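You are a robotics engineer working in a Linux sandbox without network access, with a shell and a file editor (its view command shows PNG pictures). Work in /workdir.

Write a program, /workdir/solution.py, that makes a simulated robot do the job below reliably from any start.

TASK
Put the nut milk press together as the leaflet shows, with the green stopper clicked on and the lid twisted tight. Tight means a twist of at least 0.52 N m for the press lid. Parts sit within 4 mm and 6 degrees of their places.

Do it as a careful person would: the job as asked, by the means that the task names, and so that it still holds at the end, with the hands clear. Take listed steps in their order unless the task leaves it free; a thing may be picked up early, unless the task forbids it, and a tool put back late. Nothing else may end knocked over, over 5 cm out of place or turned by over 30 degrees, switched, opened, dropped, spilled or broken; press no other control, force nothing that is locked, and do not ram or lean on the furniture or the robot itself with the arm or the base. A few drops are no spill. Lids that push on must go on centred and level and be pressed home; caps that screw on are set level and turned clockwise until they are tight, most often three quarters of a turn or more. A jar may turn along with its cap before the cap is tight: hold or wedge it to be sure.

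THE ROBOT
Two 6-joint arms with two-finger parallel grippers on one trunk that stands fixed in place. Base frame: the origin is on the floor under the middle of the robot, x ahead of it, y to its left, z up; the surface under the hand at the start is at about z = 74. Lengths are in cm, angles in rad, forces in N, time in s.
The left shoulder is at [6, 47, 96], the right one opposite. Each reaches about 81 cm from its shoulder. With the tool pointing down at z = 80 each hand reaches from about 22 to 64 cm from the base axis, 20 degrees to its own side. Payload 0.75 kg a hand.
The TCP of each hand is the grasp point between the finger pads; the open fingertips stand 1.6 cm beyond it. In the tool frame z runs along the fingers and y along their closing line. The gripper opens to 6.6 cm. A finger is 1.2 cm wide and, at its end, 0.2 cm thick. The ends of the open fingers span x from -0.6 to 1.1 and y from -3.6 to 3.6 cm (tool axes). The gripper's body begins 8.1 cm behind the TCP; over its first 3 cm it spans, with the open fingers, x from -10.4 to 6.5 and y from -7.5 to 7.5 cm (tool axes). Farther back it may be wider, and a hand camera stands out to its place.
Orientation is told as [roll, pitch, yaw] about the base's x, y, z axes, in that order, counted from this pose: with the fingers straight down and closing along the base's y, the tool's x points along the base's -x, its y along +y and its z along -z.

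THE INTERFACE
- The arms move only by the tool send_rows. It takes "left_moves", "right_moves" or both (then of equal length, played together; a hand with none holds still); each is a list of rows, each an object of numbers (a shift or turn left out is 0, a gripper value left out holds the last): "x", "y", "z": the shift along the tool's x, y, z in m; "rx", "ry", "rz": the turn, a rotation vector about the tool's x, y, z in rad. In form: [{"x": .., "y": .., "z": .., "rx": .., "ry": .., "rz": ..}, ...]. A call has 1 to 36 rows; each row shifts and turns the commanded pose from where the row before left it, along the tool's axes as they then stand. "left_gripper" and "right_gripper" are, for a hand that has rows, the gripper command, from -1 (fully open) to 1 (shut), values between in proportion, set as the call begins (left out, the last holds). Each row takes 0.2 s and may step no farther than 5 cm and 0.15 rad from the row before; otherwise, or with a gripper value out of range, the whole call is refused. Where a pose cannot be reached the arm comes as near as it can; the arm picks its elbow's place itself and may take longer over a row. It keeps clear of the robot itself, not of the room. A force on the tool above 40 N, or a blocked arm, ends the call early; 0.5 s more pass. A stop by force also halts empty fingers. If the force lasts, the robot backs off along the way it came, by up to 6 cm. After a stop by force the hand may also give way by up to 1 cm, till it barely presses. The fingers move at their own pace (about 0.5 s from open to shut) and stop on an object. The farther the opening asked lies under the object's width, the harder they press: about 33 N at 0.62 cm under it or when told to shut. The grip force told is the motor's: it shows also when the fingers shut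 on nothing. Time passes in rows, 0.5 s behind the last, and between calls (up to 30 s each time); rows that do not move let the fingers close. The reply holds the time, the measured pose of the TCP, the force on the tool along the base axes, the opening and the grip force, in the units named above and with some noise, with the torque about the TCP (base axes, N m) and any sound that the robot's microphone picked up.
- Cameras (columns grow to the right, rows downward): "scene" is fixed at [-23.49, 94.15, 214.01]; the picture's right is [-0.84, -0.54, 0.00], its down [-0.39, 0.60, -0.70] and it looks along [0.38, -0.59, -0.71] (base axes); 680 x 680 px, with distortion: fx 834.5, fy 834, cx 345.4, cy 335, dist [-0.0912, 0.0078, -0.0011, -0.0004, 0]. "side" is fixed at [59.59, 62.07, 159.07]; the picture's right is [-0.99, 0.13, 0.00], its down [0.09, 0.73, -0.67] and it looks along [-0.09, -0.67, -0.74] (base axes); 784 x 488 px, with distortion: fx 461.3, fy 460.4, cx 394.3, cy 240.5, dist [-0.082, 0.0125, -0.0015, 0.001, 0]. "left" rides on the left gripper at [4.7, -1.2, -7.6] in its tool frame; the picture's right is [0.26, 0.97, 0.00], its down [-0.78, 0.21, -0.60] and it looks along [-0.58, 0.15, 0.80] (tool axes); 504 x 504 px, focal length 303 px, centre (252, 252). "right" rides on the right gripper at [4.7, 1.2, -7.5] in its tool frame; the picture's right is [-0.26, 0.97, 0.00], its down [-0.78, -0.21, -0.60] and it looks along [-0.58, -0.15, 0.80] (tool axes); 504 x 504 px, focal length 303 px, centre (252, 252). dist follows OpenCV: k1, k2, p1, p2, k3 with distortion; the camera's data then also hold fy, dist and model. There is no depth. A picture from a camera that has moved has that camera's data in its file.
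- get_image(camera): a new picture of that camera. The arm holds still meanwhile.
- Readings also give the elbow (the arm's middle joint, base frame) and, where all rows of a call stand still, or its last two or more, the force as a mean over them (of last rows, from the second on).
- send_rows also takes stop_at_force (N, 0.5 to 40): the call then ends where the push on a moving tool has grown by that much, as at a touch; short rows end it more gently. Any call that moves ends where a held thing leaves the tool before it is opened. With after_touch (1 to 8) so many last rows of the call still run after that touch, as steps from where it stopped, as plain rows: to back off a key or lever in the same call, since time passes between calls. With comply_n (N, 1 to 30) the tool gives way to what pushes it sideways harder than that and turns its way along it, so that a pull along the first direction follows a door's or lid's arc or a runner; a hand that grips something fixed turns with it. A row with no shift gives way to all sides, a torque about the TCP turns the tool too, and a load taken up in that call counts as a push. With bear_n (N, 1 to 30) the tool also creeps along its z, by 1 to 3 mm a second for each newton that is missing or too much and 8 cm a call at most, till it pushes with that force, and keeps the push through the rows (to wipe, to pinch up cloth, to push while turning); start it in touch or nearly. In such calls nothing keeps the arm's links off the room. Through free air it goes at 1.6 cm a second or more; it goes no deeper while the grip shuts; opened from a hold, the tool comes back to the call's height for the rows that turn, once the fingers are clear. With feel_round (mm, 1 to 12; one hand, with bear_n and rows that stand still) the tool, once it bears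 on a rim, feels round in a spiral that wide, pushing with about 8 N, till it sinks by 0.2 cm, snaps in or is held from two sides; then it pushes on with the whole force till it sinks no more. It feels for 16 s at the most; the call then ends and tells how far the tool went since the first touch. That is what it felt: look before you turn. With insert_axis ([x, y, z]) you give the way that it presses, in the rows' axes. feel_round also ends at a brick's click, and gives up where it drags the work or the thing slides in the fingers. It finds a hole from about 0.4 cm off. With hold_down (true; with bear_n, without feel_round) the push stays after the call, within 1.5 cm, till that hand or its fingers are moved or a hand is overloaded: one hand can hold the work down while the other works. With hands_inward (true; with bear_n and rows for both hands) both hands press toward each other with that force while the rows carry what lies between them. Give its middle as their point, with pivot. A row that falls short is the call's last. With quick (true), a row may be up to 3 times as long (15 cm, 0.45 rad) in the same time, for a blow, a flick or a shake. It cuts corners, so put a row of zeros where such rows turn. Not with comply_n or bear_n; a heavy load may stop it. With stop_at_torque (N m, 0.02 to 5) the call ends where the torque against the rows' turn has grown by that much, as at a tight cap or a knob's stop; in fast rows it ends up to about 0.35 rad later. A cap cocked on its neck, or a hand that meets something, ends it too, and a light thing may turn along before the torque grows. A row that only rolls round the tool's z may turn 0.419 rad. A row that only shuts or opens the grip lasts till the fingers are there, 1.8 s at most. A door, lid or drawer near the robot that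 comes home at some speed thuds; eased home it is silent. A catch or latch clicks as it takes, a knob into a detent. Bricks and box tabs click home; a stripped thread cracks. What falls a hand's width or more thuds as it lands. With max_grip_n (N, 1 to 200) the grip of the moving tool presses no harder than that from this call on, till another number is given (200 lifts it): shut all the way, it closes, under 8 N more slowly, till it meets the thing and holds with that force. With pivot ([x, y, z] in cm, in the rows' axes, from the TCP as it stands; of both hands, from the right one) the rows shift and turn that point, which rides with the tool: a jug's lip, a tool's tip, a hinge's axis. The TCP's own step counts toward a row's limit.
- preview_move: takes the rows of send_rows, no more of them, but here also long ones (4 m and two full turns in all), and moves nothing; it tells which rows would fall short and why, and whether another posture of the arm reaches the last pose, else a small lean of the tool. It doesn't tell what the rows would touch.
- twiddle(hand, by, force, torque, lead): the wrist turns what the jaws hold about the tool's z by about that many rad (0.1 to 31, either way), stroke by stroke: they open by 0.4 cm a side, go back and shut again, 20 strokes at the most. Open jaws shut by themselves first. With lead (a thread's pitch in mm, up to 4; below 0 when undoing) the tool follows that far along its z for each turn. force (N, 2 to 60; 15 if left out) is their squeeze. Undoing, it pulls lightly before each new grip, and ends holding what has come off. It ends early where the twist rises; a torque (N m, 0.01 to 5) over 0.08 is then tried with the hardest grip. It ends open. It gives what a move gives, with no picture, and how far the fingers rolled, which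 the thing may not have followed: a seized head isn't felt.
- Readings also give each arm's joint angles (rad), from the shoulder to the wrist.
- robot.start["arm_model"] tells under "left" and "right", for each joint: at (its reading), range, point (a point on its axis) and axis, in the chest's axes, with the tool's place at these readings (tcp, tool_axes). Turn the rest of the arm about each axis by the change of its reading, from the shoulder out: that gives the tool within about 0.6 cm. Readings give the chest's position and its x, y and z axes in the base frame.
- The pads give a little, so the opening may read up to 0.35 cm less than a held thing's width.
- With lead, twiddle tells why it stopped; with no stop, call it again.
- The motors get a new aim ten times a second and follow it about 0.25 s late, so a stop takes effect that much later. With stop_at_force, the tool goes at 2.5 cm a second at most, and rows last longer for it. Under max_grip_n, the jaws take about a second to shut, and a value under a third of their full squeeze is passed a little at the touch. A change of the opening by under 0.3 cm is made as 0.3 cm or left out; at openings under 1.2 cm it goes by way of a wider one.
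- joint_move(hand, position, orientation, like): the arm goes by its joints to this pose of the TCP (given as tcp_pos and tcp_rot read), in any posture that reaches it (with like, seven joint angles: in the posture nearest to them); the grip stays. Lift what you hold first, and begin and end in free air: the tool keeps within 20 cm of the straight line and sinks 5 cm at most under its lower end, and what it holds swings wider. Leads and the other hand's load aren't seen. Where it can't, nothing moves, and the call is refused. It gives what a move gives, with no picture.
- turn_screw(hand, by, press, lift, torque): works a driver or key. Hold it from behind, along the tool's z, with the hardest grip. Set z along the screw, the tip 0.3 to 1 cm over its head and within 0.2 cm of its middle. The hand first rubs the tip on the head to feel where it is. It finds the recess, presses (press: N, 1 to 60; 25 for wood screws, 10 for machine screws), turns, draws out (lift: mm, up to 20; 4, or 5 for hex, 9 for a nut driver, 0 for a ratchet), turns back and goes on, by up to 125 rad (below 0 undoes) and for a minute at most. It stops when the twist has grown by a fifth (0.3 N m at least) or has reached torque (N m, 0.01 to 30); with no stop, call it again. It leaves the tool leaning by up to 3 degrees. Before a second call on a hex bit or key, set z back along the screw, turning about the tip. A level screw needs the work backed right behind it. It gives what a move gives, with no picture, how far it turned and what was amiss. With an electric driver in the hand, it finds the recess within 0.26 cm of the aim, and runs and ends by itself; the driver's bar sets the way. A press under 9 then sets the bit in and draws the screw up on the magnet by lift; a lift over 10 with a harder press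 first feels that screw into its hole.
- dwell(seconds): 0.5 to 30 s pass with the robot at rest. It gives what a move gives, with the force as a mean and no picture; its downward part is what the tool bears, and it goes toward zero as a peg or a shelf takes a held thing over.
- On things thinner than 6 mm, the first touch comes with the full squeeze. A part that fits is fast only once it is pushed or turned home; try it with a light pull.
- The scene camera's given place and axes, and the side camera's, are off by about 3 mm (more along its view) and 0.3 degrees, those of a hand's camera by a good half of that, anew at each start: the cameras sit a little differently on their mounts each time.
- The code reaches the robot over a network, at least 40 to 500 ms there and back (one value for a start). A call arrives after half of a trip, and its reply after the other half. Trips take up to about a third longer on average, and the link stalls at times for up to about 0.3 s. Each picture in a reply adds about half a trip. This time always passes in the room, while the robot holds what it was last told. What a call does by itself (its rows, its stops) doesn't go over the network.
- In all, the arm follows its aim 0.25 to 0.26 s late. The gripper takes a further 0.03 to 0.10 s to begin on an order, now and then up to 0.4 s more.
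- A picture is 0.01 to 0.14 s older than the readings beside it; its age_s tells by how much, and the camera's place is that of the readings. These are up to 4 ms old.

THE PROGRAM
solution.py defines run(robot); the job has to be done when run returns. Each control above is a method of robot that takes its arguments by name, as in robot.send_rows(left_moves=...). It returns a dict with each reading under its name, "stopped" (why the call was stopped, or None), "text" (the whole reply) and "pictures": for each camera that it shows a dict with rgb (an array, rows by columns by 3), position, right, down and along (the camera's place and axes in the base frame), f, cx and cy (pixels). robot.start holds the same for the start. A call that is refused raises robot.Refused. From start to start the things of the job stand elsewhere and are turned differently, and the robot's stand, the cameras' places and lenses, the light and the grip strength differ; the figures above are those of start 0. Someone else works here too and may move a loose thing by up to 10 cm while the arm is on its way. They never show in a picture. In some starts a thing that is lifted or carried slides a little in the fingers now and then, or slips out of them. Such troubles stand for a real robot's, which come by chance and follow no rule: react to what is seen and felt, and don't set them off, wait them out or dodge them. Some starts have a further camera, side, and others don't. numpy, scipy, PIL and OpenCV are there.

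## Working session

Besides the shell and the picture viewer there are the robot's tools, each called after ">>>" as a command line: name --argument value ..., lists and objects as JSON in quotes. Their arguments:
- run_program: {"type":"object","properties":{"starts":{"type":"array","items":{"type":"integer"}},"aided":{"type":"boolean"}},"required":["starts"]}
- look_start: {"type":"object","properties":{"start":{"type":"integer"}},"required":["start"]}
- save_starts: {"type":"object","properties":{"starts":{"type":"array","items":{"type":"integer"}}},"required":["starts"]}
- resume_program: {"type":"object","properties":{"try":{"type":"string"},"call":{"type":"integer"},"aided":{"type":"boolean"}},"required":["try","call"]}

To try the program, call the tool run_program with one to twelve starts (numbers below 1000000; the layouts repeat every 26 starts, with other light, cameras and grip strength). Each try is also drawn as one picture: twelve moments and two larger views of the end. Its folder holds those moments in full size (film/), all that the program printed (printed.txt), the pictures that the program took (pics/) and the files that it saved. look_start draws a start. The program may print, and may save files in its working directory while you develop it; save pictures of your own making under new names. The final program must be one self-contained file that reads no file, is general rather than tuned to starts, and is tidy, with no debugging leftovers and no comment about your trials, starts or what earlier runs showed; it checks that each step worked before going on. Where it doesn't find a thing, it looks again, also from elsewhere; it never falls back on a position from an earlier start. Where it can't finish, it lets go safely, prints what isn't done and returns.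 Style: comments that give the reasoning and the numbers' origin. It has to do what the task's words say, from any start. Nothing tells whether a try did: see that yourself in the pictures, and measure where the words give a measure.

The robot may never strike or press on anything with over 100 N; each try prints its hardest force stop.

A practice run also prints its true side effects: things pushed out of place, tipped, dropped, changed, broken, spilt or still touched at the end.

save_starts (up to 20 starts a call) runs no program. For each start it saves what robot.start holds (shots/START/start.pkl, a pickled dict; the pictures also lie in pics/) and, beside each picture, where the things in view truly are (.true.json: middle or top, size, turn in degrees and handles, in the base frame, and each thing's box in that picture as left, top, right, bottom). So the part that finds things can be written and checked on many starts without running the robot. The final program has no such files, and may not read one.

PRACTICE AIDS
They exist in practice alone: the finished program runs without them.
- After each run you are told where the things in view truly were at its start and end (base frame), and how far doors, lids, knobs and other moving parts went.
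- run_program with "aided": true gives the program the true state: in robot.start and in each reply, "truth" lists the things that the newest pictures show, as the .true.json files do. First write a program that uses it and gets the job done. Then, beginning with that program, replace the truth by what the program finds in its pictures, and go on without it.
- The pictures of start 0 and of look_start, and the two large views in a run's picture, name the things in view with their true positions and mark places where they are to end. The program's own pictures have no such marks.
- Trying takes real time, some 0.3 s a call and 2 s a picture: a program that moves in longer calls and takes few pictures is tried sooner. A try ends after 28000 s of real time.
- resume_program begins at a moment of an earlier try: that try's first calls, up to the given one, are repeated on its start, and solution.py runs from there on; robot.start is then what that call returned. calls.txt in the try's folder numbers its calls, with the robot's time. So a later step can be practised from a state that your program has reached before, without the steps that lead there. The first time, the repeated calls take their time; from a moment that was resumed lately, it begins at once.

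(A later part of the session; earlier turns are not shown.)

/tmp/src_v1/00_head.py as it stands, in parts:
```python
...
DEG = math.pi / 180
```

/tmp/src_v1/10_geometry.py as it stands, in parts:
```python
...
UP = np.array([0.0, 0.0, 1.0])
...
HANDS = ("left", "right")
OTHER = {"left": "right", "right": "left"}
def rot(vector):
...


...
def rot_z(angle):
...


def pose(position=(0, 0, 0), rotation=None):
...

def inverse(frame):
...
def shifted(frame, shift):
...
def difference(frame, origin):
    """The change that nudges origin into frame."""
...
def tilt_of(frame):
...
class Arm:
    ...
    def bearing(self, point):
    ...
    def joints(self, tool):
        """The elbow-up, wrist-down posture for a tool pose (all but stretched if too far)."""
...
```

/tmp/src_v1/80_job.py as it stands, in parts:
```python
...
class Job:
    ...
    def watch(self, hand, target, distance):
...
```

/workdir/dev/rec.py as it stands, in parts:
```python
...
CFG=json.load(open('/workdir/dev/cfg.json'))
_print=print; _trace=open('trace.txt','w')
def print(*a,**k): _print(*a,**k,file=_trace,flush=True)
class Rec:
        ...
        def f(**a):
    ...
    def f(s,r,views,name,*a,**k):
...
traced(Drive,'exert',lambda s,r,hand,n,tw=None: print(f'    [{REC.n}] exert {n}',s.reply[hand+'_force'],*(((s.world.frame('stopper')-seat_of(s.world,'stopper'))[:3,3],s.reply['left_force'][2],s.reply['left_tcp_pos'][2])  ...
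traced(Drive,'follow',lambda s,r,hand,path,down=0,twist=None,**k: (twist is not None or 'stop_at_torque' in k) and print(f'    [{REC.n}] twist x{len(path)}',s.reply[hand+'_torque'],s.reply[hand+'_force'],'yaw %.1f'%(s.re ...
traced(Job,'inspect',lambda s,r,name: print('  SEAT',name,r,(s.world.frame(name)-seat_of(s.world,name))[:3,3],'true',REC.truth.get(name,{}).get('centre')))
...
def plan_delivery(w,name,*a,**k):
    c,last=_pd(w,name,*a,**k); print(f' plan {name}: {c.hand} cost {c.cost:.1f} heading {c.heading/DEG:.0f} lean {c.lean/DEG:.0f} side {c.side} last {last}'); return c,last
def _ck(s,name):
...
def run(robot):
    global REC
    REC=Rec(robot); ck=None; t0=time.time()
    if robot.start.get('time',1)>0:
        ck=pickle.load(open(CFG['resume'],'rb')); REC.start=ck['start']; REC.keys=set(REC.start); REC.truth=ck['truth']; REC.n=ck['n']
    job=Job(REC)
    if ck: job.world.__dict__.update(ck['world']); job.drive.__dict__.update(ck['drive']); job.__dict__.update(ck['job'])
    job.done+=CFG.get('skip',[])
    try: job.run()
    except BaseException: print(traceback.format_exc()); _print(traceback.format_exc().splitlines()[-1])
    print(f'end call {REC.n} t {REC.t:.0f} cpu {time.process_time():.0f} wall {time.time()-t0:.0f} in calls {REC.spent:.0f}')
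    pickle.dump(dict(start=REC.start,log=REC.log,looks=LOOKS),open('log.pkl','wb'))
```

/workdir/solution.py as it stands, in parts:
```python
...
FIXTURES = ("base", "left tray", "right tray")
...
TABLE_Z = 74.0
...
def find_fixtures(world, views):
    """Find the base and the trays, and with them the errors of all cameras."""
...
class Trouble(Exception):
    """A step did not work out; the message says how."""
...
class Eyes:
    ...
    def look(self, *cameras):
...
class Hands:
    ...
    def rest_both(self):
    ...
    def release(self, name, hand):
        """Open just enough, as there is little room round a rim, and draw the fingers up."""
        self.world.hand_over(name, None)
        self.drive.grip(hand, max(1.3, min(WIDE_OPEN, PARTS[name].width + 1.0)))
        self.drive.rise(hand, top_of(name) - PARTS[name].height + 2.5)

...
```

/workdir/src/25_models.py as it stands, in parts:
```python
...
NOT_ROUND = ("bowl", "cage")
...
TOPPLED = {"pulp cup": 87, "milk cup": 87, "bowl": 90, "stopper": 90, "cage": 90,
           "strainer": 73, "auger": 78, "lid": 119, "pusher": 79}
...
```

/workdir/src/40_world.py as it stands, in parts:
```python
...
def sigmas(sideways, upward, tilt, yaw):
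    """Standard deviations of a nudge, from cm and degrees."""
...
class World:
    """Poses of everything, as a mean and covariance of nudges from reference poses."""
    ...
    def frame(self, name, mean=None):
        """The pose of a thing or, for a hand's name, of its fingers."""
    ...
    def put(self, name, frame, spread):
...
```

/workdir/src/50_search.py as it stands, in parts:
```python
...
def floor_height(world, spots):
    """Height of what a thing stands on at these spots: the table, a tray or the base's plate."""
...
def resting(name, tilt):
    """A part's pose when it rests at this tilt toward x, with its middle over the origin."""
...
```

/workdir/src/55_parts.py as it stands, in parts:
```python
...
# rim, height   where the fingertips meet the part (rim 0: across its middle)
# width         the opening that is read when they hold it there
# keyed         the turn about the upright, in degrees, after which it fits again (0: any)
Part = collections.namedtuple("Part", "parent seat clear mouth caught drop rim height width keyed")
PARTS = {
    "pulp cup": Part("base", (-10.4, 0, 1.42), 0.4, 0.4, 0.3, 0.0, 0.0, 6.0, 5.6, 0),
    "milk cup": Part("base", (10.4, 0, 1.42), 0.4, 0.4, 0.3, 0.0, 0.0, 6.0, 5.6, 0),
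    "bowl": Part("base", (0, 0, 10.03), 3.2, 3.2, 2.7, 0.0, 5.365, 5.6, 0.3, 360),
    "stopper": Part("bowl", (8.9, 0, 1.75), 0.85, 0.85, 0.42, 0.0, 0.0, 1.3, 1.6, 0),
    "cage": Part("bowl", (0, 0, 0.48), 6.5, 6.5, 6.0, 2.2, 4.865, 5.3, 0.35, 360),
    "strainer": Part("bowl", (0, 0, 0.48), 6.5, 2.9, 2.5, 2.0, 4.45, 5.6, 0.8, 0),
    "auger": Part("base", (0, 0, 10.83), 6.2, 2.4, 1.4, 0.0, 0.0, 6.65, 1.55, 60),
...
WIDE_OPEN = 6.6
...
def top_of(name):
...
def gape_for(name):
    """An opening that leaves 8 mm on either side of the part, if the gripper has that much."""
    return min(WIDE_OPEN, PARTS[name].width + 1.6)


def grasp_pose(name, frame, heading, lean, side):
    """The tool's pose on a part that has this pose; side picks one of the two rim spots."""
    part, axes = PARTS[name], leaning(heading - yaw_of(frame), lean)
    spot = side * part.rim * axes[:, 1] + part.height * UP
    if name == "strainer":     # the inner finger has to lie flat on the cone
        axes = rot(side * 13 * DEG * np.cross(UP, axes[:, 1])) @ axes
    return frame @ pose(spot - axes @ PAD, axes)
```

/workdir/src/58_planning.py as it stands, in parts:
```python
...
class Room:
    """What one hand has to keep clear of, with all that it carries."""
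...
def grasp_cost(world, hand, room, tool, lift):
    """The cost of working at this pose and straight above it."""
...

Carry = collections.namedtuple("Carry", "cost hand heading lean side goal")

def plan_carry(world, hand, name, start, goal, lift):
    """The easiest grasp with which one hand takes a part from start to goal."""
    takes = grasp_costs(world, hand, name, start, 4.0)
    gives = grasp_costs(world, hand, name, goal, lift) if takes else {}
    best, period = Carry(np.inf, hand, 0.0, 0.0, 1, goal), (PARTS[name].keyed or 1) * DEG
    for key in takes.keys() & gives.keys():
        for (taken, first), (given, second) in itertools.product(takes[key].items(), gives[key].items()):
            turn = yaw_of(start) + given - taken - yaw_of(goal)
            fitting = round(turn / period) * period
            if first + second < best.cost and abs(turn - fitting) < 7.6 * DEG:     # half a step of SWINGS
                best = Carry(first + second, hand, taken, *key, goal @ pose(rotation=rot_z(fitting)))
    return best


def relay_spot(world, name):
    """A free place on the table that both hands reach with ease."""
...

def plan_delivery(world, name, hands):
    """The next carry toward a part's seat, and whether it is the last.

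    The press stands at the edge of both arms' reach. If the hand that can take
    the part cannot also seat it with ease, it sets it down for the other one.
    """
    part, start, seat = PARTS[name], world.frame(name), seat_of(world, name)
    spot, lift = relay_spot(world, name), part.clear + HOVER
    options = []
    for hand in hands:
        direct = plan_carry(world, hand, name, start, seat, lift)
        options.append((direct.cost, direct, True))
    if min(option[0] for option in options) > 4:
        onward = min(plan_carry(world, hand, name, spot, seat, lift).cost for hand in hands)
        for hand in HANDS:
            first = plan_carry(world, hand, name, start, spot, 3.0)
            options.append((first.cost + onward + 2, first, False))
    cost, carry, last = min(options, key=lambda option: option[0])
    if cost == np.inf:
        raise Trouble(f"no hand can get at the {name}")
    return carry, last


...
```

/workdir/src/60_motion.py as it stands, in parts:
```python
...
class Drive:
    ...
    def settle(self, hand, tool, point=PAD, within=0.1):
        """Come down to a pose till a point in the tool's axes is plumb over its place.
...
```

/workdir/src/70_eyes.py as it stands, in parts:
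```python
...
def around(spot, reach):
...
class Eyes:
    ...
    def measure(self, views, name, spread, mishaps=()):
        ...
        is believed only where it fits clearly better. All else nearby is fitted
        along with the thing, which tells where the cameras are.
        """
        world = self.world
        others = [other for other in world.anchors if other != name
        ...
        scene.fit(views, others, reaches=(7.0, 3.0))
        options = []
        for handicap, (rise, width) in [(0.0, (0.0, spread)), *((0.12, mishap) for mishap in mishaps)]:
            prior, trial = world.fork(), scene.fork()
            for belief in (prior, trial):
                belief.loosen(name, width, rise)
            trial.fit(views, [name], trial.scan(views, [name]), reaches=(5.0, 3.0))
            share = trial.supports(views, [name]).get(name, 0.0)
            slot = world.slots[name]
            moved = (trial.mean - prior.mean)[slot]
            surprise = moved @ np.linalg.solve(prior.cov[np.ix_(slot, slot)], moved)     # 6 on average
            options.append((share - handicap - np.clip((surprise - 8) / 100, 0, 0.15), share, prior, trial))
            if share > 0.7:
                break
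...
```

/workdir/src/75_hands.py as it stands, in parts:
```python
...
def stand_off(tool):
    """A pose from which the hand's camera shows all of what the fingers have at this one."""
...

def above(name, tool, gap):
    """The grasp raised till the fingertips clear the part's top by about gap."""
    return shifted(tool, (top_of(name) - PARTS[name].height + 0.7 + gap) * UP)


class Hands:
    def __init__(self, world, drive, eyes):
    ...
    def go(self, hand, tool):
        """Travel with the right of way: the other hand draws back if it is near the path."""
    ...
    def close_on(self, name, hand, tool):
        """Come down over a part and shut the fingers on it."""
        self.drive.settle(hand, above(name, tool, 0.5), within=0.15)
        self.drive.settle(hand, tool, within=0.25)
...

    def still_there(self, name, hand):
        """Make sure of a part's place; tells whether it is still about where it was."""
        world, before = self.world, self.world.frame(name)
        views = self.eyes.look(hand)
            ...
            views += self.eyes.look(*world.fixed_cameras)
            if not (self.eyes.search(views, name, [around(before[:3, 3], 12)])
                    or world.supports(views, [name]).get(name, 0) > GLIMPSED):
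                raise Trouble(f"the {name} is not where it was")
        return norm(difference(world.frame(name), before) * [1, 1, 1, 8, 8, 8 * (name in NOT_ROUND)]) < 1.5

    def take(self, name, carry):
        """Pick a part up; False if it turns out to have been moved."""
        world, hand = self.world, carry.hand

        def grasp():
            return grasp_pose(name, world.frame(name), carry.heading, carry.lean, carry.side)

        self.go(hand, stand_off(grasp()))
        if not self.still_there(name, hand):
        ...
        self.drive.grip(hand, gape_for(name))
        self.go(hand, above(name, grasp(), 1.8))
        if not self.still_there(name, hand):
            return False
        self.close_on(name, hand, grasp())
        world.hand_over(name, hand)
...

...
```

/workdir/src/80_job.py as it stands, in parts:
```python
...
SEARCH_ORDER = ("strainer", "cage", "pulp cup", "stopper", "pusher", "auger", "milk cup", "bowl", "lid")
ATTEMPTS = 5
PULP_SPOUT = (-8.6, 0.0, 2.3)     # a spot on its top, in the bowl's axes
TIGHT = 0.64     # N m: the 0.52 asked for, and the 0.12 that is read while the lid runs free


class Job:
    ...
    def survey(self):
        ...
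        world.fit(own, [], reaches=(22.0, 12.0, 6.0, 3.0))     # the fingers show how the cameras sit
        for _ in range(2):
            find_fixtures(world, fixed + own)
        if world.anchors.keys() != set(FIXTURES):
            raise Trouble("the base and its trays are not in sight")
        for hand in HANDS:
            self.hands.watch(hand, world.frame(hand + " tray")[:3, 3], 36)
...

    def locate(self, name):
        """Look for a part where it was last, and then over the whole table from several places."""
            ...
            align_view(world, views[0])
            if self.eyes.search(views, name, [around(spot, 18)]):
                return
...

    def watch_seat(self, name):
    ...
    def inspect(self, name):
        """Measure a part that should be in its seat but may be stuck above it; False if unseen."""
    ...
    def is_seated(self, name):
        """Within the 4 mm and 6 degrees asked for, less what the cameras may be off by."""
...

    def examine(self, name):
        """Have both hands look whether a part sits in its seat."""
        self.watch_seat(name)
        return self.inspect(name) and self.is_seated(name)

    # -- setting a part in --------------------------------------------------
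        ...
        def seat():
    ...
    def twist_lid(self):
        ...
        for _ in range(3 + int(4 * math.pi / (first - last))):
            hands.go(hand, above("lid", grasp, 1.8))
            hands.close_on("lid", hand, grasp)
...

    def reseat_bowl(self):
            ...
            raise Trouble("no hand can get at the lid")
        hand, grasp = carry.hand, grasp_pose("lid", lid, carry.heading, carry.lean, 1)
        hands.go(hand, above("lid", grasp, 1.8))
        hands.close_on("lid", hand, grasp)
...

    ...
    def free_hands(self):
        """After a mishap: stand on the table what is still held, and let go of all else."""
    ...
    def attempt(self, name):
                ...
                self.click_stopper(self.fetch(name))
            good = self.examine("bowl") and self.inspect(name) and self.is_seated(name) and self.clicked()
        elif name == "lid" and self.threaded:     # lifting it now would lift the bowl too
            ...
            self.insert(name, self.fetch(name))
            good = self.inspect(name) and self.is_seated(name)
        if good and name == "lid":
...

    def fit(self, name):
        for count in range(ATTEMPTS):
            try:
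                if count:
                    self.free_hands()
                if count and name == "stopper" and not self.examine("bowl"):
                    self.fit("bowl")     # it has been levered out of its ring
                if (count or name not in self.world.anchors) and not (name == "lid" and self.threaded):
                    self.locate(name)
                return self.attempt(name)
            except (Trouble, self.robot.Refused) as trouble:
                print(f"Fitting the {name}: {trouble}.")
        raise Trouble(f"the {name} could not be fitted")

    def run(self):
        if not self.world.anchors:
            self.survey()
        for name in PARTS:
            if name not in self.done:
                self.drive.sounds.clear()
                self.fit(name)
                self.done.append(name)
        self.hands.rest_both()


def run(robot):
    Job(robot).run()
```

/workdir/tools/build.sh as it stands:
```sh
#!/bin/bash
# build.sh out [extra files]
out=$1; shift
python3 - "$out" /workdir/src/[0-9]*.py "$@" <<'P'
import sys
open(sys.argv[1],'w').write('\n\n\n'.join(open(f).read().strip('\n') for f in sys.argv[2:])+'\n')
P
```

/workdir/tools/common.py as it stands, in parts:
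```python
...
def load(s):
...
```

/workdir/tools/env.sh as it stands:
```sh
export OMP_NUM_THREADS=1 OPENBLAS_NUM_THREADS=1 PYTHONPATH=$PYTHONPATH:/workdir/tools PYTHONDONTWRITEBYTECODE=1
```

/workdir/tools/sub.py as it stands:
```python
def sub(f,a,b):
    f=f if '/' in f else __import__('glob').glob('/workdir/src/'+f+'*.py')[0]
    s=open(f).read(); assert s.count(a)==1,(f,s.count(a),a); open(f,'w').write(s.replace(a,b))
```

View /tmp/o.png

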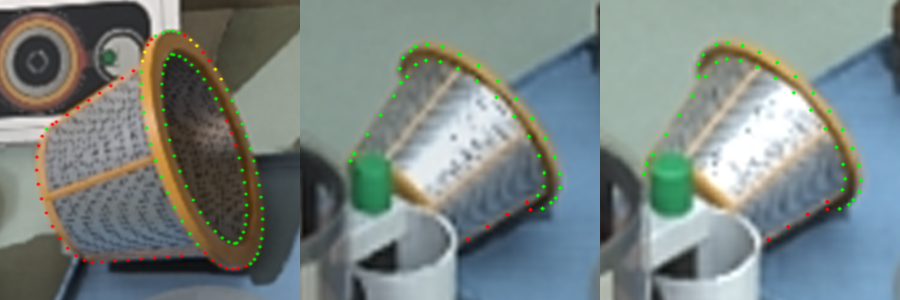

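```bash
cd /workdir; . tools/env.sh; python3 - <<'E'
from sub import sub
sub('55','''# width         the opening that is read when they hold it there
''','''# width, free   the opening that is read when they hold it there, and the least that frees it
''')
sub('55','rim height width keyed")','rim height width free keyed")')
import re
s=open('src/55_parts.py').read()
for n,g in {'pulp cup':6.6,'milk cup':6.6,'bowl':1.3,'stopper':2.6,'cage':1.35,'strainer':2.6,'auger':2.55,'lid':6.6,'pusher':3.2}.items():
    s=re.sub(r'("%s": Part\(.*), (\d+)\),'%n,r'\1, %s, \2),'%g,s)
open('src/55_parts.py','w').write(s)
sub('55','4.45, 5.6, 0.8,','4.35, 5.6, 0.75,')
sub('55','''    """An opening that leaves 8 mm on either side of the part, if the gripper has that much."""
    return min(WIDE_OPEN, PARTS[name].width + 1.6)''','''    """An opening with which the fingers may come down 3 mm off, if the gripper has that much."""
    return min(WIDE_OPEN, PARTS[name].free + 0.6)''')
sub('55','''     # the inner finger has to lie flat on the cone
        axes = rot(side * 13 * DEG''','''     # the outer fingertip has to reach the cone under the wide rim
        axes = rot(side * 24 * DEG''')
sub('58','''Carry = collections.namedtuple("Carry", "cost hand heading lean side goal")''','''# grip is the tool's pose in the part's axes, goal the part's pose at the end.
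Carry = collections.namedtuple("Carry", "cost hand grip goal")
NO_CARRY = Carry(np.inf, None, None, None)''')
sub('58','Carry(np.inf, hand, 0.0, 0.0, 1, goal), (PARTS','NO_CARRY, (PARTS')
sub('58','''                best = Carry(first + second, hand, taken, *key, goal @ pose(rotation=rot_z(fitting)))''','''                best = Carry(first + second, hand, inverse(start) @ grasp_pose(name, start, taken, *key),
                             goal @ pose(rotation=rot_z(fitting)))''')
sub('58','''def plan_delivery(world, name, hands):''','''def grips_on_fallen(world, hand, name):
    """For each lean against a lying part's axis, the easiest grip on it: (cost, grip)."""
    start, rim = world.frame(name), PARTS[name].rim
    room = Room(world, hand, gape_for(name), [name, OTHER[hand]])
    # Fingers that lean by over 45 degrees along a rim run into its curve.
    for lean, side in itertools.product(np.arange(15, 46 if rim else 121, 10), (1, -1) if rim else (1,)):
        options = []
        for heading in np.arange(0, 360, 10):
            grip = grasp_pose(name, np.eye(4), heading * DEG, lean * DEG, side)
            tool = start @ grip
            if tool[2, 2] < -0.15 and (rim or abs(tool[2, 1]) < 0.2):
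                cost = (grasp_cost(world, hand, room, tool, 4.0) + 2 + 2 * tool[2, 2]
                        + grasp_cost(world, hand, room, before(name, start, tool, 1.8), 2.0) / 2)
                options.append((cost, grip))
        yield from sorted(options, key=lambda option: option[0])[:1]


def plan_righting(world, name):
    """A carry that stands a fallen part up or, failing that, lays it with its top toward an arm."""
    start, spot, best = world.frame(name), relay_spot(world, name), NO_CARRY
    goals = [(0, spot @ pose(rotation=rot_z(yaw * DEG))) for yaw in range(0, 360, 15)]
    lying = resting(name, tilt_of(start))
    lying[:3, :3] = rot_z(-math.atan2(start[1, 2], start[0, 2])) @ start[:3, :3]
    goals += [(12, pose(spot[:3, 3], rot_z(arm.bearing(spot[:3, 3]) + math.pi)) @ lying)
              for arm in world.arms.values()]
    for hand in HANDS:
        room = Room(world, hand, gape_for(name), [name, OTHER[hand]])
        for (first, grip), (extra, goal) in itertools.product(grips_on_fallen(world, hand, name), goals):
            if first + extra < best.cost:
                cost = (first + extra + grasp_cost(world, hand, room, goal @ grip, 3.0)
                        + abs(world.arms[hand].joints(goal @ grip)[3]))     # a twisted forearm sways
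                best = min(best, Carry(cost, hand, grip, goal), key=lambda carry: carry.cost)
    return best


def plan_delivery(world, name, hands):''')
sub('58','''    options = []
    for hand in hands:
        direct = plan_carry(world, hand, name, start, seat, lift)
        options.append((direct.cost, direct, True))
    if min(option[0] for option in options) > 4:
        onward = min(plan_carry(world, hand, name, spot, seat, lift).cost for hand in hands)
        for hand in HANDS:
            first = plan_carry(world, hand, name, start, spot, 3.0)
            options.append((first.cost + onward + 2, first, False))
    cost, carry, last = min(options, key=lambda option: option[0])
    if cost == np.inf:
''','''    if tilt_of(start) > 30 * DEG:
        options = [(plan_righting(world, name), 0, False)]
    else:
        options = [(plan_carry(world, hand, name, start, seat, lift), 0, True) for hand in hands]
        if min(option[0].cost for option in options) > 4:
            onward = 2 + min(plan_carry(world, hand, name, spot, seat, lift).cost for hand in hands)
            options += [(plan_carry(world, hand, name, start, spot, 3.0), onward, False) for hand in HANDS]
    carry, onward, last = min(options, key=lambda option: option[0].cost + option[1])
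    if carry.cost + onward == np.inf:
''')
sub('75','''def above(name, tool, gap):
    """The grasp raised till the fingertips clear the part's top by about gap."""
    return shifted(tool, (top_of(name) - PARTS[name].height + 0.7 + gap) * UP)


''','')
open('src/55_parts.py','a').write('''

def before(name, frame, tool, gap):
    """A grasp drawn back till the fingertips clear the part by about gap: up, or out of a rim."""
    way_out = frame[:3, 2] if PARTS[name].rim else UP
    return shifted(tool, (top_of(name) - PARTS[name].height + 0.7 + gap) * way_out)
''')
sub('75','self.drive.settle(hand, above(name, tool, 0.5), within=0.15)','self.drive.settle(hand, before(name, self.world.frame(name), tool, 0.5), within=0.15)')
sub('75','''        world, before = self.world, self.world.frame(name)''','''        world, last = self.world, self.world.frame(name)''')
sub('75','[around(before[:3, 3], 12)])','[around(last[:3, 3], 12)], fallen=tilt_of(last) > 0.05)')
sub('75','return norm(difference(world.frame(name), before) * [1, 1, 1, 8, 8, 8 * (name in NOT_ROUND)]) < 1.5','return norm(difference(world.frame(name), last) * [1, 1, 1, 8, 8, 8]) < 1.5')
sub('75','''        def grasp():
            return grasp_pose(name, world.frame(name), carry.heading, carry.lean, carry.side)

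        self.go(hand, stand_off(grasp()))''','''        self.go(hand, stand_off(world.frame(name) @ carry.grip))''')
sub('75','''world, hand = self.world, carry.hand

''','''world, hand = self.world, carry.hand
''')
sub('75','self.go(hand, above(name, grasp(), 1.8))','self.go(hand, before(name, world.frame(name), world.frame(name) @ carry.grip, 1.8))')
sub('75','self.close_on(name, hand, grasp())','self.close_on(name, hand, world.frame(name) @ carry.grip)')
sub('80','''            hands.go(hand, above("lid", grasp, 1.8))''','''            hands.go(hand, before("lid", lid, grasp, 1.8))''')
sub('80','''carry.hand, grasp_pose("lid", lid, carry.heading, carry.lean, 1)
        hands.go(hand, above("lid", grasp, 1.8))''','''carry.hand, lid @ carry.grip
        hands.go(hand, before("lid", lid, grasp, 1.8))''')
sub('80','''[around(spot, 18)]):''','''[around(spot, 18)], fallen=name in world.anchors):''')
E
cat > /tmp/right.py <<'E'
from looks import *
rng=np.random.default_rng(1)
for name in ('strainer','milk cup','auger','stopper','pusher','cage','lid'):
    ck=pickle.load(open(f'runs/019_start2/ck_{name.replace(" ","")}.pkl','rb')); w=World(ck['start']); w.__dict__.update(ck['world']); p0=w.frame(name)[:2,3]; out=[]; t=time.time()
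    for k in range(12):
        p=p0+rng.normal(0,1.5,2)
        w.put(name,pose([*p,floor_height(w,p)],rot_z(k*30*DEG))@resting(name,TOPPLED[name]*DEG),sigmas(.1,.1,1,1))
        c=plan_righting(w,name); out.append('--' if c.hand is None else f'{c.hand[0]}{c.cost:.0f}'+'L'*(tilt_of(c.goal)>.1))
    print(name,p0.round(0),*out,'%.1fs'%((time.time()-t)/12),flush=True)
E
python3 /tmp/right.py
```

```text
strainer [ 63. -27.] -- -- -- -- r1 r1 r1 r1 r1 r1 r1 -- 0.5s
milk cup [ 44. -41.] r1 r1 r1 r5 r1 r1 r2 r2 r1 r1 r1 r2 0.3s
auger [ 64. -40.] r13L r3 r2 r2 r1 r2 r1 r1 r1 r1 r2 r13L 0.3s
stopper [54. 19.] l19L l19L -- l19L l19L -- l19L l7 l19L l19L l19L l20L 0.2s
pusher [ 54. -40.] r1 r1 r1 r1 r1 r1 r1 r1 r1 r1 r1 r1 0.4s
cage [47. 27.] -- l1 l1 l1 l1 l2 l1 l1 l1 l1 -- -- 0.4s
lid [ 49. -28.] r13L r13L r13L r6 r2 r2 r2 r12L r2 r2 r3 r13L 0.3s
```

```bash
cd /workdir; . tools/env.sh; python3 - <<'E'
from sub import sub
sub('58','''            grip = grasp_pose(name, np.eye(4), heading * DEG, lean * DEG, side)
            tool = start @ grip
''','''            tool = start @ grasp_pose(name, np.eye(4), heading * DEG, lean * DEG, side)
            tool[2, 3] += 0.2 * (name == "stopper")     # keeps the fingertips off the table
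''')
sub('58','options.append((cost, grip))','options.append((cost, inverse(start) @ tool))')
sub('75','max(1.3, min(WIDE_OPEN, PARTS[name].width + 1.0))','PARTS[name].free')
sub('80','''        for _ in range(2):
            find_fixtures(world, fixed + own)
        if world.anchors.keys() != set(FIXTURES):
            raise Trouble("the base and its trays are not in sight")
''','''        for ahead, aside in ((50, 25), (55, 10), (45, 40), (60, 25)):     # other spots within reach
            find_fixtures(world, fixed + own)
            if world.anchors.keys() == set(FIXTURES):
                break
            for hand in HANDS:
                self.hands.watch(hand, np.array([ahead, aside if hand == "left" else -aside, TABLE_Z]), 36)
            fixed, own = self.eyes.look(*world.fixed_cameras), self.eyes.look(*HANDS)
        else:
            raise Trouble("the base and its trays are not in sight")
''')
s=open('src/80_job.py').read()
s=s[:s.index('    def fit(self, name):')]+'''    def fit(self, name):
        """Keep at a part till it is seen to sit. After a mishap, nothing is taken for granted."""
        for count in range(ATTEMPTS):
            try:
                if count:
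                    self.free_hands()
                    for earlier in AT_RISK.get(name, ()):
                        if not self.examine(earlier):
                            self.locate(earlier)
                            self.fit(earlier)
                if (count or name not in self.world.anchors) and not (name == "lid" and self.threaded):
                    self.locate(name)
                return self.attempt(name)
            except (Trouble, self.robot.Refused) as trouble:
                print(f"Fitting the {name}: {trouble}.")
        raise Trouble(f"the {name} could not be fitted")

    def assemble(self):
        for name in PARTS:
            if name not in self.done:
                self.drive.sounds.clear()
                self.fit(name)
                self.done.append(name)
        # The later steps might have knocked the parts on the outside.
        knocked = [name for name in ("bowl", "stopper", "pulp cup", "milk cup")
                   if not (self.sits(name) or self.examine(name))]
        self.done = [name for name in self.done if name not in knocked]

    def withdraw(self):
        """Let go of everything and draw both hands clear."""
        for _ in range(ATTEMPTS):
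            try:
                if len(self.done) < len(PARTS):
                    self.free_hands()
                return self.hands.rest_both()
            except (Trouble, self.robot.Refused) as trouble:
                print(f"Drawing back: {trouble}.")


def run(robot):
    job = Job(robot)
    try:
        job.survey()
        job.assemble()
    except Exception as trouble:     # whatever went wrong, the hands still have to let go
        print(f"Giving up: {trouble}.")
    job.withdraw()
    missing = [name for name in PARTS if name not in job.done]
    print("Not in place: " + ", ".join(missing) + "." if missing else "The press is assembled.")
'''
open('src/80_job.py','w').write(s)
sub('80','ATTEMPTS = 5\n','''ATTEMPTS = 5
# What a mishap with a part may knock out of place, and can then still be set right.
AT_RISK = {"bowl": ("pulp cup", "milk cup"), "stopper": ("bowl",)}
''')
sub('80','''    def examine(self, name):
        """Have both hands look whether a part sits in its seat."""
        self.watch_seat(name)
        return self.inspect(name) and self.is_seated(name)
''','''    def sits(self, name):
        """Whether a part is seen in its seat from where the hands are."""
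        return self.inspect(name) and self.is_seated(name)

    def examine(self, name):
        """Have both hands go and look whether a part sits in its seat."""
        self.watch_seat(name)
        return self.sits(name)
''')
s=open('src/80_job.py').read()
s=s.replace('and self.inspect(name) and self.is_seated(name)','and self.sits(name)').replace('good = self.inspect(name) and self.is_seated(name)','good = self.sits(name)')
open('src/80_job.py','w').write(s)
sub('dev/rec.py',"heading {c.heading/DEG:.0f} lean {c.lean/DEG:.0f} side {c.side} last {last}","lean {math.acos(-c.grip[2,2])/DEG:.0f} last {last}")
sub('dev/rec.py',"    try: job.run()\n","    if CFG.get('noside') and int(robot.start['left_tcp_pos'][0]*100)%2: job.world.fixed_cameras=['scene']; print('NOSIDE')\n    try: ck or job.survey(); job.assemble(); job.withdraw(); print('DONE',len(job.done)); _print('done',len(job.done))\n")
sub('dev/rec.py',"(twist is not None or 'stop_at_torque' in k) and print","twist is not None and (twist>.25 or s.reply[hand+'_torque'][2]>.25) and print")
E
echo '{"noside":1}' > dev/cfg.json; tools/build.sh solution.py dev/rec.py; python3 -m py_compile solution.py; grep -n "above(" src/*; cat > tools/undefined.py <<'E'
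import ast,sys,builtins,symtable
src=open(sys.argv[1]).read(); top=symtable.symtable(src,'s','exec'); G={s.get_name() for s in top.get_symbols() if s.is_assigned() or s.is_imported() or s.is_namespace()}; used=set()
def walk(t):
    for s in t.get_symbols():
        if s.is_referenced() and (s.is_global() or t is top):
            used.add(s.get_name())
            if s.get_name() not in G and not hasattr(builtins,s.get_name()): print('undefined',s.get_name(),'in',t.get_name())
    for c in t.get_children(): walk(c)
walk(top); print('unused globals',G-used-{'run'})
tree=ast.parse(src); attrs={n.attr for n in ast.walk(tree) if isinstance(n,ast.Attribute)}
print('unused methods',[f.name for c in ast.walk(tree) if isinstance(c,ast.ClassDef) for f in c.body if isinstance(f,ast.FunctionDef) and f.name not in attrs and not f.name.startswith('__')])
E
tools/build.sh /tmp/clean.py; python3 tools/undefined.py /tmp/clean.py
```

```text
src/50_search.py:33:def tones_from_above(world, view, height):
src/50_search.py:66:    spots, laid = tones_from_above(world, view, TABLE_Z + 7)
src/50_search.py:77:    spots, laid = tones_from_above(world, view, TABLE_Z + TRAY_FLOOR)
unused globals set()
unused methods []
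```

>>> run_program --starts '[9,10,11,12,13,14,15,1]' --aided true

```text
start 9: the program ran to its end; ended at 812 s after 496 calls; force stops 0; side effects: none; picture: runs/021_start9/film.png
truly, at the start (base frame, cm): milk cup middle [44.1, -44.7, 78.2], turned -79.0 degrees; pulp cup middle [40.9, 35.8, 78.2], turned -84.0 degrees; press bowl middle [60.7, 29.5, 77.9], turned -84.0 degrees; wiper cage middle [45.0, 25.7, 77.4], turned -84.0 degrees; cone strainer middle [60.0, -26.8, 77.6], turned -79.0 degrees; auger middle [63.5, -39.9, 78.1], turned -79.0 degrees; pusher middle [53.7, -41.8, 77.7], turned -79.0 degrees; spout stopper middle [53.3, 19.1, 75.5], turned -84.0 degrees; press lid middle [46.9, -30.4, 77.8], turned -79.0 degrees; milk press motor base middle [55.5, -2.0, 80.6], turned -90.0 degrees; milk press fittings tray middle [52.8, -34.4, 74.5], turned -79.0 degrees
truly, at the end (base frame, cm): milk cup middle [55.7, -12.4, 79.2], turned 4.0 degrees; pulp cup middle [55.4, 8.6, 79.2], turned -158.0 degrees; press bowl middle [55.5, -2.1, 87.5], turned -91.0 degrees; wiper cage middle [55.4, -2.1, 87.5], turned -91.0 degrees; cone strainer middle [55.6, -2.1, 87.7], turned -21.0 degrees; auger middle [55.5, -2.0, 88.6], turned -87.0 degrees; pusher middle [55.6, -2.1, 96.2], turned -4.0 degrees; spout stopper middle [55.3, -11.0, 86.9], turned -154.0 degrees; press lid middle [55.5, -2.1, 93.3], turned -134.0 degrees; milk press fittings tray middle [52.8, -34.4, 74.5], turned -79.0 degrees; milk press parts tray middle [52.3, 28.5, 74.5], turned -84.0 degrees; brown gift box lid flap middle [31.5, -63.9, 74.1], turned to 0.0 degrees (shut 90.0, open 0.0)
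truly, parts that move: brown gift box lid flap turns from 90 (shut) to 0 (open) degrees: 0 at the start, 0 to 0 on the way, 0 at the end; brown gift box lid turns from 90 (shut) to 0 (open) degrees: 0 at the start, 0 to 0 on the way, 0 at the end; brown gift box right lid wing turns from 90 (shut) to 0 (open) degrees: 0 at the start, 0 to 0 on the way, 0 at the end; brown gift box left lid wing turns from 90 (shut) to 0 (open) degrees: 0 at the start, 0 to 0 on the way, 0 at the end
done 9

start 10: the program ran to its end; ended at 881 s after 457 calls; force stops 0; side effects: none; picture: runs/021_start10/film.png
truly, at the start (base frame, cm): milk cup middle [41.6, -37.7, 78.2], turned -95.0 degrees; pulp cup middle [44.8, 41.1, 78.2], turned -91.0 degrees; press bowl middle [63.6, 32.2, 77.9], turned -91.0 degrees; wiper cage middle [47.6, 30.6, 77.4], turned -91.0 degrees; cone strainer middle [61.7, -24.7, 77.6], turned -95.0 degrees; auger middle [61.6, -38.3, 78.1], turned -95.0 degrees; pusher middle [51.6, -37.5, 77.7], turned -95.0 degrees; spout stopper middle [54.9, 22.9, 75.5], turned -91.0 degrees; press lid middle [48.1, -24.7, 77.8], turned -95.0 degrees; milk press motor base middle [55.5, 3.0, 80.6], turned -90.0 degrees; milk press fittings tray middle [52.7, -30.0, 74.5], turned -95.0 degrees
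truly, at the end (base frame, cm): milk cup middle [55.5, -7.3, 79.2], turned -4.0 degrees; pulp cup middle [55.6, 13.5, 79.2], turned -121.0 degrees; press bowl middle [55.5, 3.1, 87.5], turned -91.0 degrees; wiper cage middle [55.6, 3.1, 87.5], turned -90.0 degrees; cone strainer middle [55.5, 3.0, 87.7], turned -113.0 degrees; auger middle [55.5, 3.0, 88.6], turned -91.0 degrees; pusher middle [55.5, 3.0, 96.2], turned -5.0 degrees; spout stopper middle [55.3, -5.8, 86.9], turned -123.0 degrees; press lid middle [55.5, 3.1, 93.3], turned -136.0 degrees; brown gift box lid flap middle [31.5, -58.9, 74.1], turned to 0.0 degrees (shut 90.0, open 0.0); milk press fittings tray middle [52.7, -30.0, 74.5], turned -95.0 degrees; milk press parts tray middle [55.1, 32.4, 74.5], turned -91.0 degrees; brown gift box lid middle [31.5, -68.5, 74.1], turned to 0.0 degrees (shut 90.0, open 0.0); brown gift box left lid wing middle [21.5, -68.2, 74.1], turned to 0.0 degrees (shut 90.0, open 0.0); brown gift box right lid wing middle [41.5, -68.2, 74.1], turned to 0.0 degrees (shut 90.0, open 0.0)
truly, parts that move: brown gift box lid flap turns from 90 (shut) to 0 (open) degrees: 0 at the start, 0 to 0 on the way, 0 at the end; brown gift box lid turns from 90 (shut) to 0 (open) degrees: 0 at the start, 0 to 0 on the way, 0 at the end; brown gift box left lid wing turns from 90 (shut) to 0 (open) degrees: 0 at the start, 0 to 0 on the way, 0 at the end; brown gift box right lid wing turns from 90 (shut) to 0 (open) degrees: 0 at the start, 0 to 0 on the way, 0 at the end
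done 9

start 11: the program ran to its end; ended at 477 s after 236 calls; force stops 0; side effects: none; picture: runs/021_start11/film.png
truly, at the start (base frame, cm): milk cup middle [42.4, -29.9, 78.2], turned -94.0 degrees; pulp cup middle [43.6, 47.1, 78.2], turned -92.0 degrees; press bowl middle [62.3, 37.9, 77.9], turned -92.0 degrees; wiper cage middle [46.3, 36.5, 77.4], turned -92.0 degrees; cone strainer middle [62.5, -16.9, 77.6], turned -94.0 degrees; auger middle [62.4, -30.4, 78.1], turned -94.0 degrees; pusher middle [52.5, -29.7, 77.7], turned -94.0 degrees; spout stopper middle [53.5, 28.7, 75.5], turned -92.0 degrees; press lid middle [48.9, -16.9, 77.8], turned -94.0 degrees; milk press motor base middle [55.5, 8.0, 80.6], turned -90.0 degrees; milk press fittings tray middle [53.5, -22.2, 74.5], turned -94.0 degrees
truly, at the end (base frame, cm): milk cup middle [37.8, 3.4, 77.8], turned -133.0 degrees; pulp cup middle [55.6, 18.4, 79.2], turned -152.0 degrees; press bowl middle [62.3, 37.9, 77.9], turned -92.0 degrees; wiper cage middle [46.3, 36.5, 77.4], turned -92.0 degrees; cone strainer middle [62.5, -16.9, 77.6], turned -94.0 degrees; auger middle [62.4, -30.4, 78.1], turned -94.0 degrees; pusher middle [52.5, -29.7, 77.7], turned -94.0 degrees; spout stopper middle [53.5, 28.7, 75.5], turned -92.0 degrees; press lid middle [48.9, -16.9, 77.8], turned -94.0 degrees; milk press motor base middle [55.5, 8.0, 80.6], turned -90.0 degrees; milk press fittings tray middle [53.5, -22.2, 74.5], turned -94.0 degrees; milk press parts tray middle [53.9, 38.2, 74.5], turned -92.0 degrees; milk press leaflet middle [81.3, 6.7, 87.3], turned -89.0 degrees
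truly, parts that move: brown gift box lid flap turns from 90 (shut) to 0 (open) degrees: 0 at the start, 0 to 0 on the way, 0 at the end; brown gift box lid turns from 90 (shut) to 0 (open) degrees: 0 at the start, 0 to 0 on the way, 0 at the end; brown gift box left lid wing turns from 90 (shut) to 0 (open) degrees: 0 at the start, 0 to 0 on the way, 0 at the end; brown gift box right lid wing turns from 90 (shut) to 0 (open) degrees: 0 at the start, 0 to 0 on the way, 0 at the end
<run_path>.Trouble: the milk cup could not be fitted

start 12: the program ran to its end; ended at 894 s after 420 calls; force stops 0; side effects: none; picture: runs/021_start12/film.png
truly, at the start (base frame, cm): milk cup middle [43.2, -39.2, 78.2], turned -80.0 degrees; pulp cup middle [43.7, 41.7, 78.2], turned -90.0 degrees; press bowl middle [62.7, 33.3, 77.9], turned -90.0 degrees; wiper cage middle [46.7, 31.3, 77.4], turned -90.0 degrees; cone strainer middle [59.3, -21.6, 77.6], turned -80.0 degrees; auger middle [62.7, -34.7, 78.1], turned -80.0 degrees; pusher middle [52.9, -36.4, 77.7], turned -80.0 degrees; spout stopper middle [54.3, 23.8, 75.5], turned -90.0 degrees; press lid middle [46.2, -24.9, 77.8], turned -80.0 degrees; milk press motor base middle [55.5, 3.0, 80.6], turned -90.0 degrees; milk press fittings tray middle [52.0, -29.0, 74.5], turned -80.0 degrees; milk press parts tray middle [54.2, 33.3, 74.5], turned -90.0 degrees
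truly, at the end (base frame, cm): milk cup middle [55.6, -7.4, 79.2], turned -79.0 degrees; pulp cup middle [55.6, 13.4, 79.2], turned -120.0 degrees; press bowl middle [55.5, 2.9, 87.5], turned -91.0 degrees; wiper cage middle [55.4, 2.8, 87.5], turned -91.0 degrees; cone strainer middle [55.4, 2.8, 87.7], turned -113.0 degrees; auger middle [55.5, 3.0, 88.6], turned -91.0 degrees; pusher middle [55.6, 2.8, 96.2], turned 11.0 degrees; spout stopper middle [55.3, -6.0, 86.9], turned -150.0 degrees; press lid middle [55.5, 2.9, 93.3], turned 150.0 degrees; brown gift box lid flap middle [31.5, -58.9, 74.1], turned to 0.0 degrees (shut 90.0, open 0.0); milk press fittings tray middle [52.0, -29.0, 74.5], turned -80.0 degrees; milk press parts tray middle [54.2, 33.3, 74.5], turned -90.0 degrees; brown gift box lid middle [31.5, -68.5, 74.1], turned to 0.0 degrees (shut 90.0, open 0.0); brown gift box left lid wing middle [21.5, -68.2, 74.1], turned to 0.0 degrees (shut 90.0, open 0.0); brown gift box right lid wing middle [41.5, -68.2, 74.1], turned to 0.0 degrees (shut 90.0, open 0.0)
truly, parts that move: brown gift box lid flap turns from 90 (shut) to 0 (open) degrees: 0 at the start, 0 to 0 on the way, 0 at the end; brown gift box lid turns from 90 (shut) to 0 (open) degrees: 0 at the start, 0 to 0 on the way, 0 at the end; brown gift box left lid wing turns from 90 (shut) to 0 (open) degrees: 0 at the start, 0 to 0 on the way, 0 at the end; brown gift box right lid wing turns from 90 (shut) to 0 (open) degrees: 0 at the start, 0 to 0 on the way, 0 at the end
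done 9

start 13: the program ran to its end; ended at 655 s after 398 calls; force stops 0; side effects: none; picture: runs/021_start13/film.png
truly, at the start (base frame, cm): milk cup middle [42.0, -44.5, 78.2], turned -93.0 degrees; pulp cup middle [45.0, 37.0, 78.2], turned -90.0 degrees; press bowl middle [64.0, 28.5, 77.9], turned -90.0 degrees; wiper cage middle [48.0, 26.5, 77.4], turned -90.0 degrees; cone strainer middle [61.8, -31.1, 77.6], turned -93.0 degrees; auger middle [62.0, -44.6, 78.1], turned -93.0 degrees; pusher middle [52.1, -44.0, 77.7], turned -93.0 degrees; spout stopper middle [55.5, 19.0, 75.5], turned -90.0 degrees; press lid middle [48.3, -31.3, 77.8], turned -93.0 degrees; milk press fittings tray middle [53.0, -36.6, 74.5], turned -93.0 degrees; milk press motor base middle [55.5, -2.0, 80.6], turned -90.0 degrees; brown gift box lid flap middle [31.5, -63.9, 74.1], turned to 0.0 degrees (shut 90.0, open 0.0)
truly, at the end (base frame, cm): milk cup middle [55.5, -12.2, 79.2], turned -3.0 degrees; pulp cup middle [55.6, 8.5, 79.2], turned -165.0 degrees; press bowl middle [55.5, -2.1, 87.5], turned -91.0 degrees; wiper cage middle [55.6, -1.9, 87.5], turned -90.0 degrees; cone strainer middle [55.5, -2.0, 87.7], turned -20.0 degrees; auger middle [55.5, -2.0, 88.6], turned -91.0 degrees; pusher middle [55.6, -2.0, 96.2], turned -18.0 degrees; spout stopper middle [55.3, -11.0, 86.9], turned -136.0 degrees; press lid middle [55.5, -2.1, 93.3], turned -148.0 degrees; milk press fittings tray middle [53.0, -36.6, 74.5], turned -93.0 degrees; milk press parts tray middle [55.5, 28.5, 74.5], turned -90.0 degrees; brown gift box lid flap middle [31.5, -63.9, 74.1], turned to 0.0 degrees (shut 90.0, open 0.0)
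truly, parts that move: brown gift box lid flap turns from 90 (shut) to 0 (open) degrees: 0 at the start, 0 to 0 on the way, 0 at the end; brown gift box lid turns from 90 (shut) to 0 (open) degrees: 0 at the start, 0 to 0 on the way, 0 at the end; brown gift box right lid wing turns from 90 (shut) to 0 (open) degrees: 0 at the start, 0 to 0 on the way, 0 at the end; brown gift box left lid wing turns from 90 (shut) to 0 (open) degrees: 0 at the start, 0 to 0 on the way, 0 at the end
done 9

start 14: the program ran to its end; ended at 753 s after 410 calls; force stops 0; side effects: none; picture: runs/021_start14/film.png
truly, at the start (base frame, cm): milk cup middle [44.1, -41.1, 78.2], turned -84.0 degrees; pulp cup middle [44.3, 42.4, 78.2], turned -94.0 degrees; press bowl middle [62.6, 32.5, 77.9], turned -94.0 degrees; wiper cage middle [46.5, 31.8, 77.4], turned -94.0 degrees; cone strainer middle [61.4, -24.6, 77.6], turned -84.0 degrees; auger middle [63.9, -37.9, 78.1], turned -84.0 degrees; pusher middle [53.9, -39.0, 77.7], turned -84.0 degrees; spout stopper middle [53.4, 23.7, 75.5], turned -94.0 degrees; press lid middle [48.1, -27.1, 77.8], turned -84.0 degrees; milk press motor base middle [55.5, 3.0, 80.6], turned -90.0 degrees; milk press fittings tray middle [53.6, -31.5, 74.5], turned -84.0 degrees
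truly, at the end (base frame, cm): milk cup middle [55.5, -7.2, 79.2], turned -69.0 degrees; pulp cup middle [55.6, 13.3, 79.2], turned -124.0 degrees; press bowl middle [55.5, 3.0, 87.5], turned -91.0 degrees; wiper cage middle [55.4, 3.0, 87.5], turned -91.0 degrees; cone strainer middle [55.5, 3.0, 87.7], turned -100.0 degrees; auger middle [55.5, 3.0, 88.6], turned -91.0 degrees; pusher middle [55.6, 3.0, 96.2], turned 13.0 degrees; spout stopper middle [55.3, -5.9, 86.9], turned -154.0 degrees; press lid middle [55.5, 3.0, 93.3], turned 146.0 degrees; brown gift box lid flap middle [31.5, -58.9, 74.1], turned to 0.0 degrees (shut 90.0, open 0.0); milk press fittings tray middle [53.6, -31.5, 74.5], turned -84.0 degrees; milk press parts tray middle [54.2, 33.2, 74.5], turned -94.0 degrees; brown gift box lid middle [31.5, -68.5, 74.1], turned to 0.0 degrees (shut 90.0, open 0.0); brown gift box left lid wing middle [21.5, -68.2, 74.1], turned to 0.0 degrees (shut 90.0, open 0.0); brown gift box right lid wing middle [41.5, -68.2, 74.1], turned to 0.0 degrees (shut 90.0, open 0.0)
truly, parts that move: brown gift box lid flap turns from 90 (shut) to 0 (open) degrees: 0 at the start, 0 to 0 on the way, 0 at the end; brown gift box lid turns from 90 (shut) to 0 (open) degrees: 0 at the start, 0 to 0 on the way, 0 at the end; brown gift box left lid wing turns from 90 (shut) to 0 (open) degrees: 0 at the start, 0 to 0 on the way, 0 at the end; brown gift box right lid wing turns from 90 (shut) to 0 (open) degrees: 0 at the start, 0 to 0 on the way, 0 at the end
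done 9

start 15: the program ran to its end; ended at 824 s after 479 calls; force stops 0; side effects: none; picture: runs/021_start15/film.png
truly, at the start (base frame, cm): milk cup middle [41.1, -40.3, 78.2], turned -85.0 degrees; pulp cup middle [43.5, 40.9, 78.2], turned -87.0 degrees; press bowl middle [62.9, 33.4, 77.9], turned -87.0 degrees; wiper cage middle [47.1, 30.6, 77.4], turned -87.0 degrees; cone strainer middle [58.8, -24.2, 77.6], turned -85.0 degrees; auger middle [61.0, -37.6, 78.1], turned -85.0 degrees; pusher middle [51.0, -38.4, 77.7], turned -85.0 degrees; spout stopper middle [54.9, 23.4, 75.5], turned -87.0 degrees; press lid middle [45.5, -26.4, 77.8], turned -85.0 degrees; milk press motor base middle [55.5, 3.0, 80.6], turned -90.0 degrees; milk press fittings tray middle [50.9, -30.9, 74.5], turned -85.0 degrees
truly, at the end (base frame, cm): milk cup middle [55.5, -7.3, 79.2], turned -85.0 degrees; pulp cup middle [55.5, 13.3, 79.2], turned -117.0 degrees; press bowl middle [55.5, 3.0, 87.5], turned -91.0 degrees; wiper cage middle [55.5, 3.0, 87.5], turned -89.0 degrees; cone strainer middle [55.5, 3.1, 87.7], turned -116.0 degrees; auger middle [55.5, 3.0, 88.6], turned -91.0 degrees; pusher middle [55.4, 2.9, 96.2], turned 9.0 degrees; spout stopper middle [55.3, -5.9, 86.9], turned -151.0 degrees; press lid middle [55.5, 3.0, 93.3], turned -125.0 degrees; brown gift box lid flap middle [31.5, -58.9, 74.1], turned to 0.0 degrees (shut 90.0, open 0.0); milk press fittings tray middle [50.9, -30.9, 74.5], turned -85.0 degrees; milk press parts tray middle [54.5, 32.9, 74.5], turned -87.0 degrees; brown gift box lid middle [31.5, -68.5, 74.1], turned to 0.0 degrees (shut 90.0, open 0.0); brown gift box left lid wing middle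 [21.5, -68.2, 74.1], turned to 0.0 degrees (shut 90.0, open 0.0); brown gift box right lid wing middle [41.6, -68.2, 74.1], turned to 0.0 degrees (shut 90.0, open 0.0)
truly, parts that move: brown gift box lid flap turns from 90 (shut) to 0 (open) degrees: 0 at the start, 0 to 0 on the way, 0 at the end; brown gift box lid turns from 90 (shut) to 0 (open) degrees: 0 at the start, 0 to 0 on the way, 0 at the end; brown gift box left lid wing turns from 90 (shut) to 0 (open) degrees: 0 at the start, 0 to 0 on the way, 0 at the end; brown gift box right lid wing turns from 90 (shut) to 0 (open) degrees: 0 at the start, 0 to 0 on the way, 0 at the end
done 9

start 1: the program ran to its end; ended at 833 s after 474 calls; force stops 0; side effects: none; picture: runs/021_start1/film.png
truly, at the start (base frame, cm): milk cup middle [43.0, -28.3, 78.2], turned -93.0 degrees; pulp cup middle [44.9, 52.0, 78.2], turned -90.0 degrees; press bowl middle [63.9, 43.6, 77.9], turned -90.0 degrees; wiper cage middle [47.9, 41.5, 77.4], turned -90.0 degrees; cone strainer middle [62.8, -14.9, 77.6], turned -93.0 degrees; auger middle [63.1, -28.4, 78.1], turned -93.0 degrees; pusher middle [53.1, -27.9, 77.7], turned -93.0 degrees; spout stopper middle [55.4, 34.1, 75.5], turned -90.0 degrees; press lid middle [49.3, -15.2, 77.8], turned -93.0 degrees; milk press motor base middle [55.5, 13.0, 80.6], turned -90.0 degrees; milk press fittings tray middle [54.0, -20.4, 74.5], turned -93.0 degrees
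truly, at the end (base frame, cm): milk cup middle [55.7, 2.7, 79.2], turned -32.0 degrees; pulp cup middle [55.4, 23.4, 79.2], turned -153.0 degrees; press bowl middle [55.5, 13.1, 87.5], turned -91.0 degrees; wiper cage middle [55.4, 13.2, 87.5], turned -92.0 degrees; cone strainer middle [55.5, 13.1, 87.7], turned 51.0 degrees; auger middle [55.5, 13.0, 88.6], turned -28.0 degrees; pusher middle [55.4, 13.1, 96.2], turned -2.0 degrees; spout stopper middle [55.3, 4.2, 86.9], turned -178.0 degrees; press lid middle [55.5, 13.1, 93.3], turned -133.0 degrees; brown gift box lid flap middle [31.5, -48.9, 74.1], turned to 0.0 degrees (shut 90.0, open 0.0); brown gift box lid middle [31.5, -58.5, 74.1], turned to 0.0 degrees (shut 90.0, open 0.0); brown gift box left lid wing middle [21.5, -58.2, 74.1], turned to 0.0 degrees (shut 90.0, open 0.0); brown gift box right lid wing middle [41.5, -58.2, 74.1], turned to 0.0 degrees (shut 90.0, open 0.0); milk press parts tray middle [55.4, 43.6, 74.5], turned -90.0 degrees; milk press fittings tray middle [54.0, -20.4, 74.5], turned -93.0 degrees; milk press motor base middle [55.5, 13.0, 80.6], turned -90.0 degrees
truly, parts that move: brown gift box lid flap turns from 90 (shut) to 0 (open) degrees: 0 at the start, 0 to 0 on the way, 0 at the end; brown gift box lid turns from 90 (shut) to 0 (open) degrees: 0 at the start, 0 to 0 on the way, 0 at the end; brown gift box left lid wing turns from 90 (shut) to 0 (open) degrees: 0 at the start, 0 to 0 on the way, 0 at the end; brown gift box right lid wing turns from 90 (shut) to 0 (open) degrees: 0 at the start, 0 to 0 on the way, 0 at the end; brown gift box back wall turns from 90 (shut) to 0 (open) degrees: -0 at the start, -0 to -0 on the way, -0 at the end
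done 9
```

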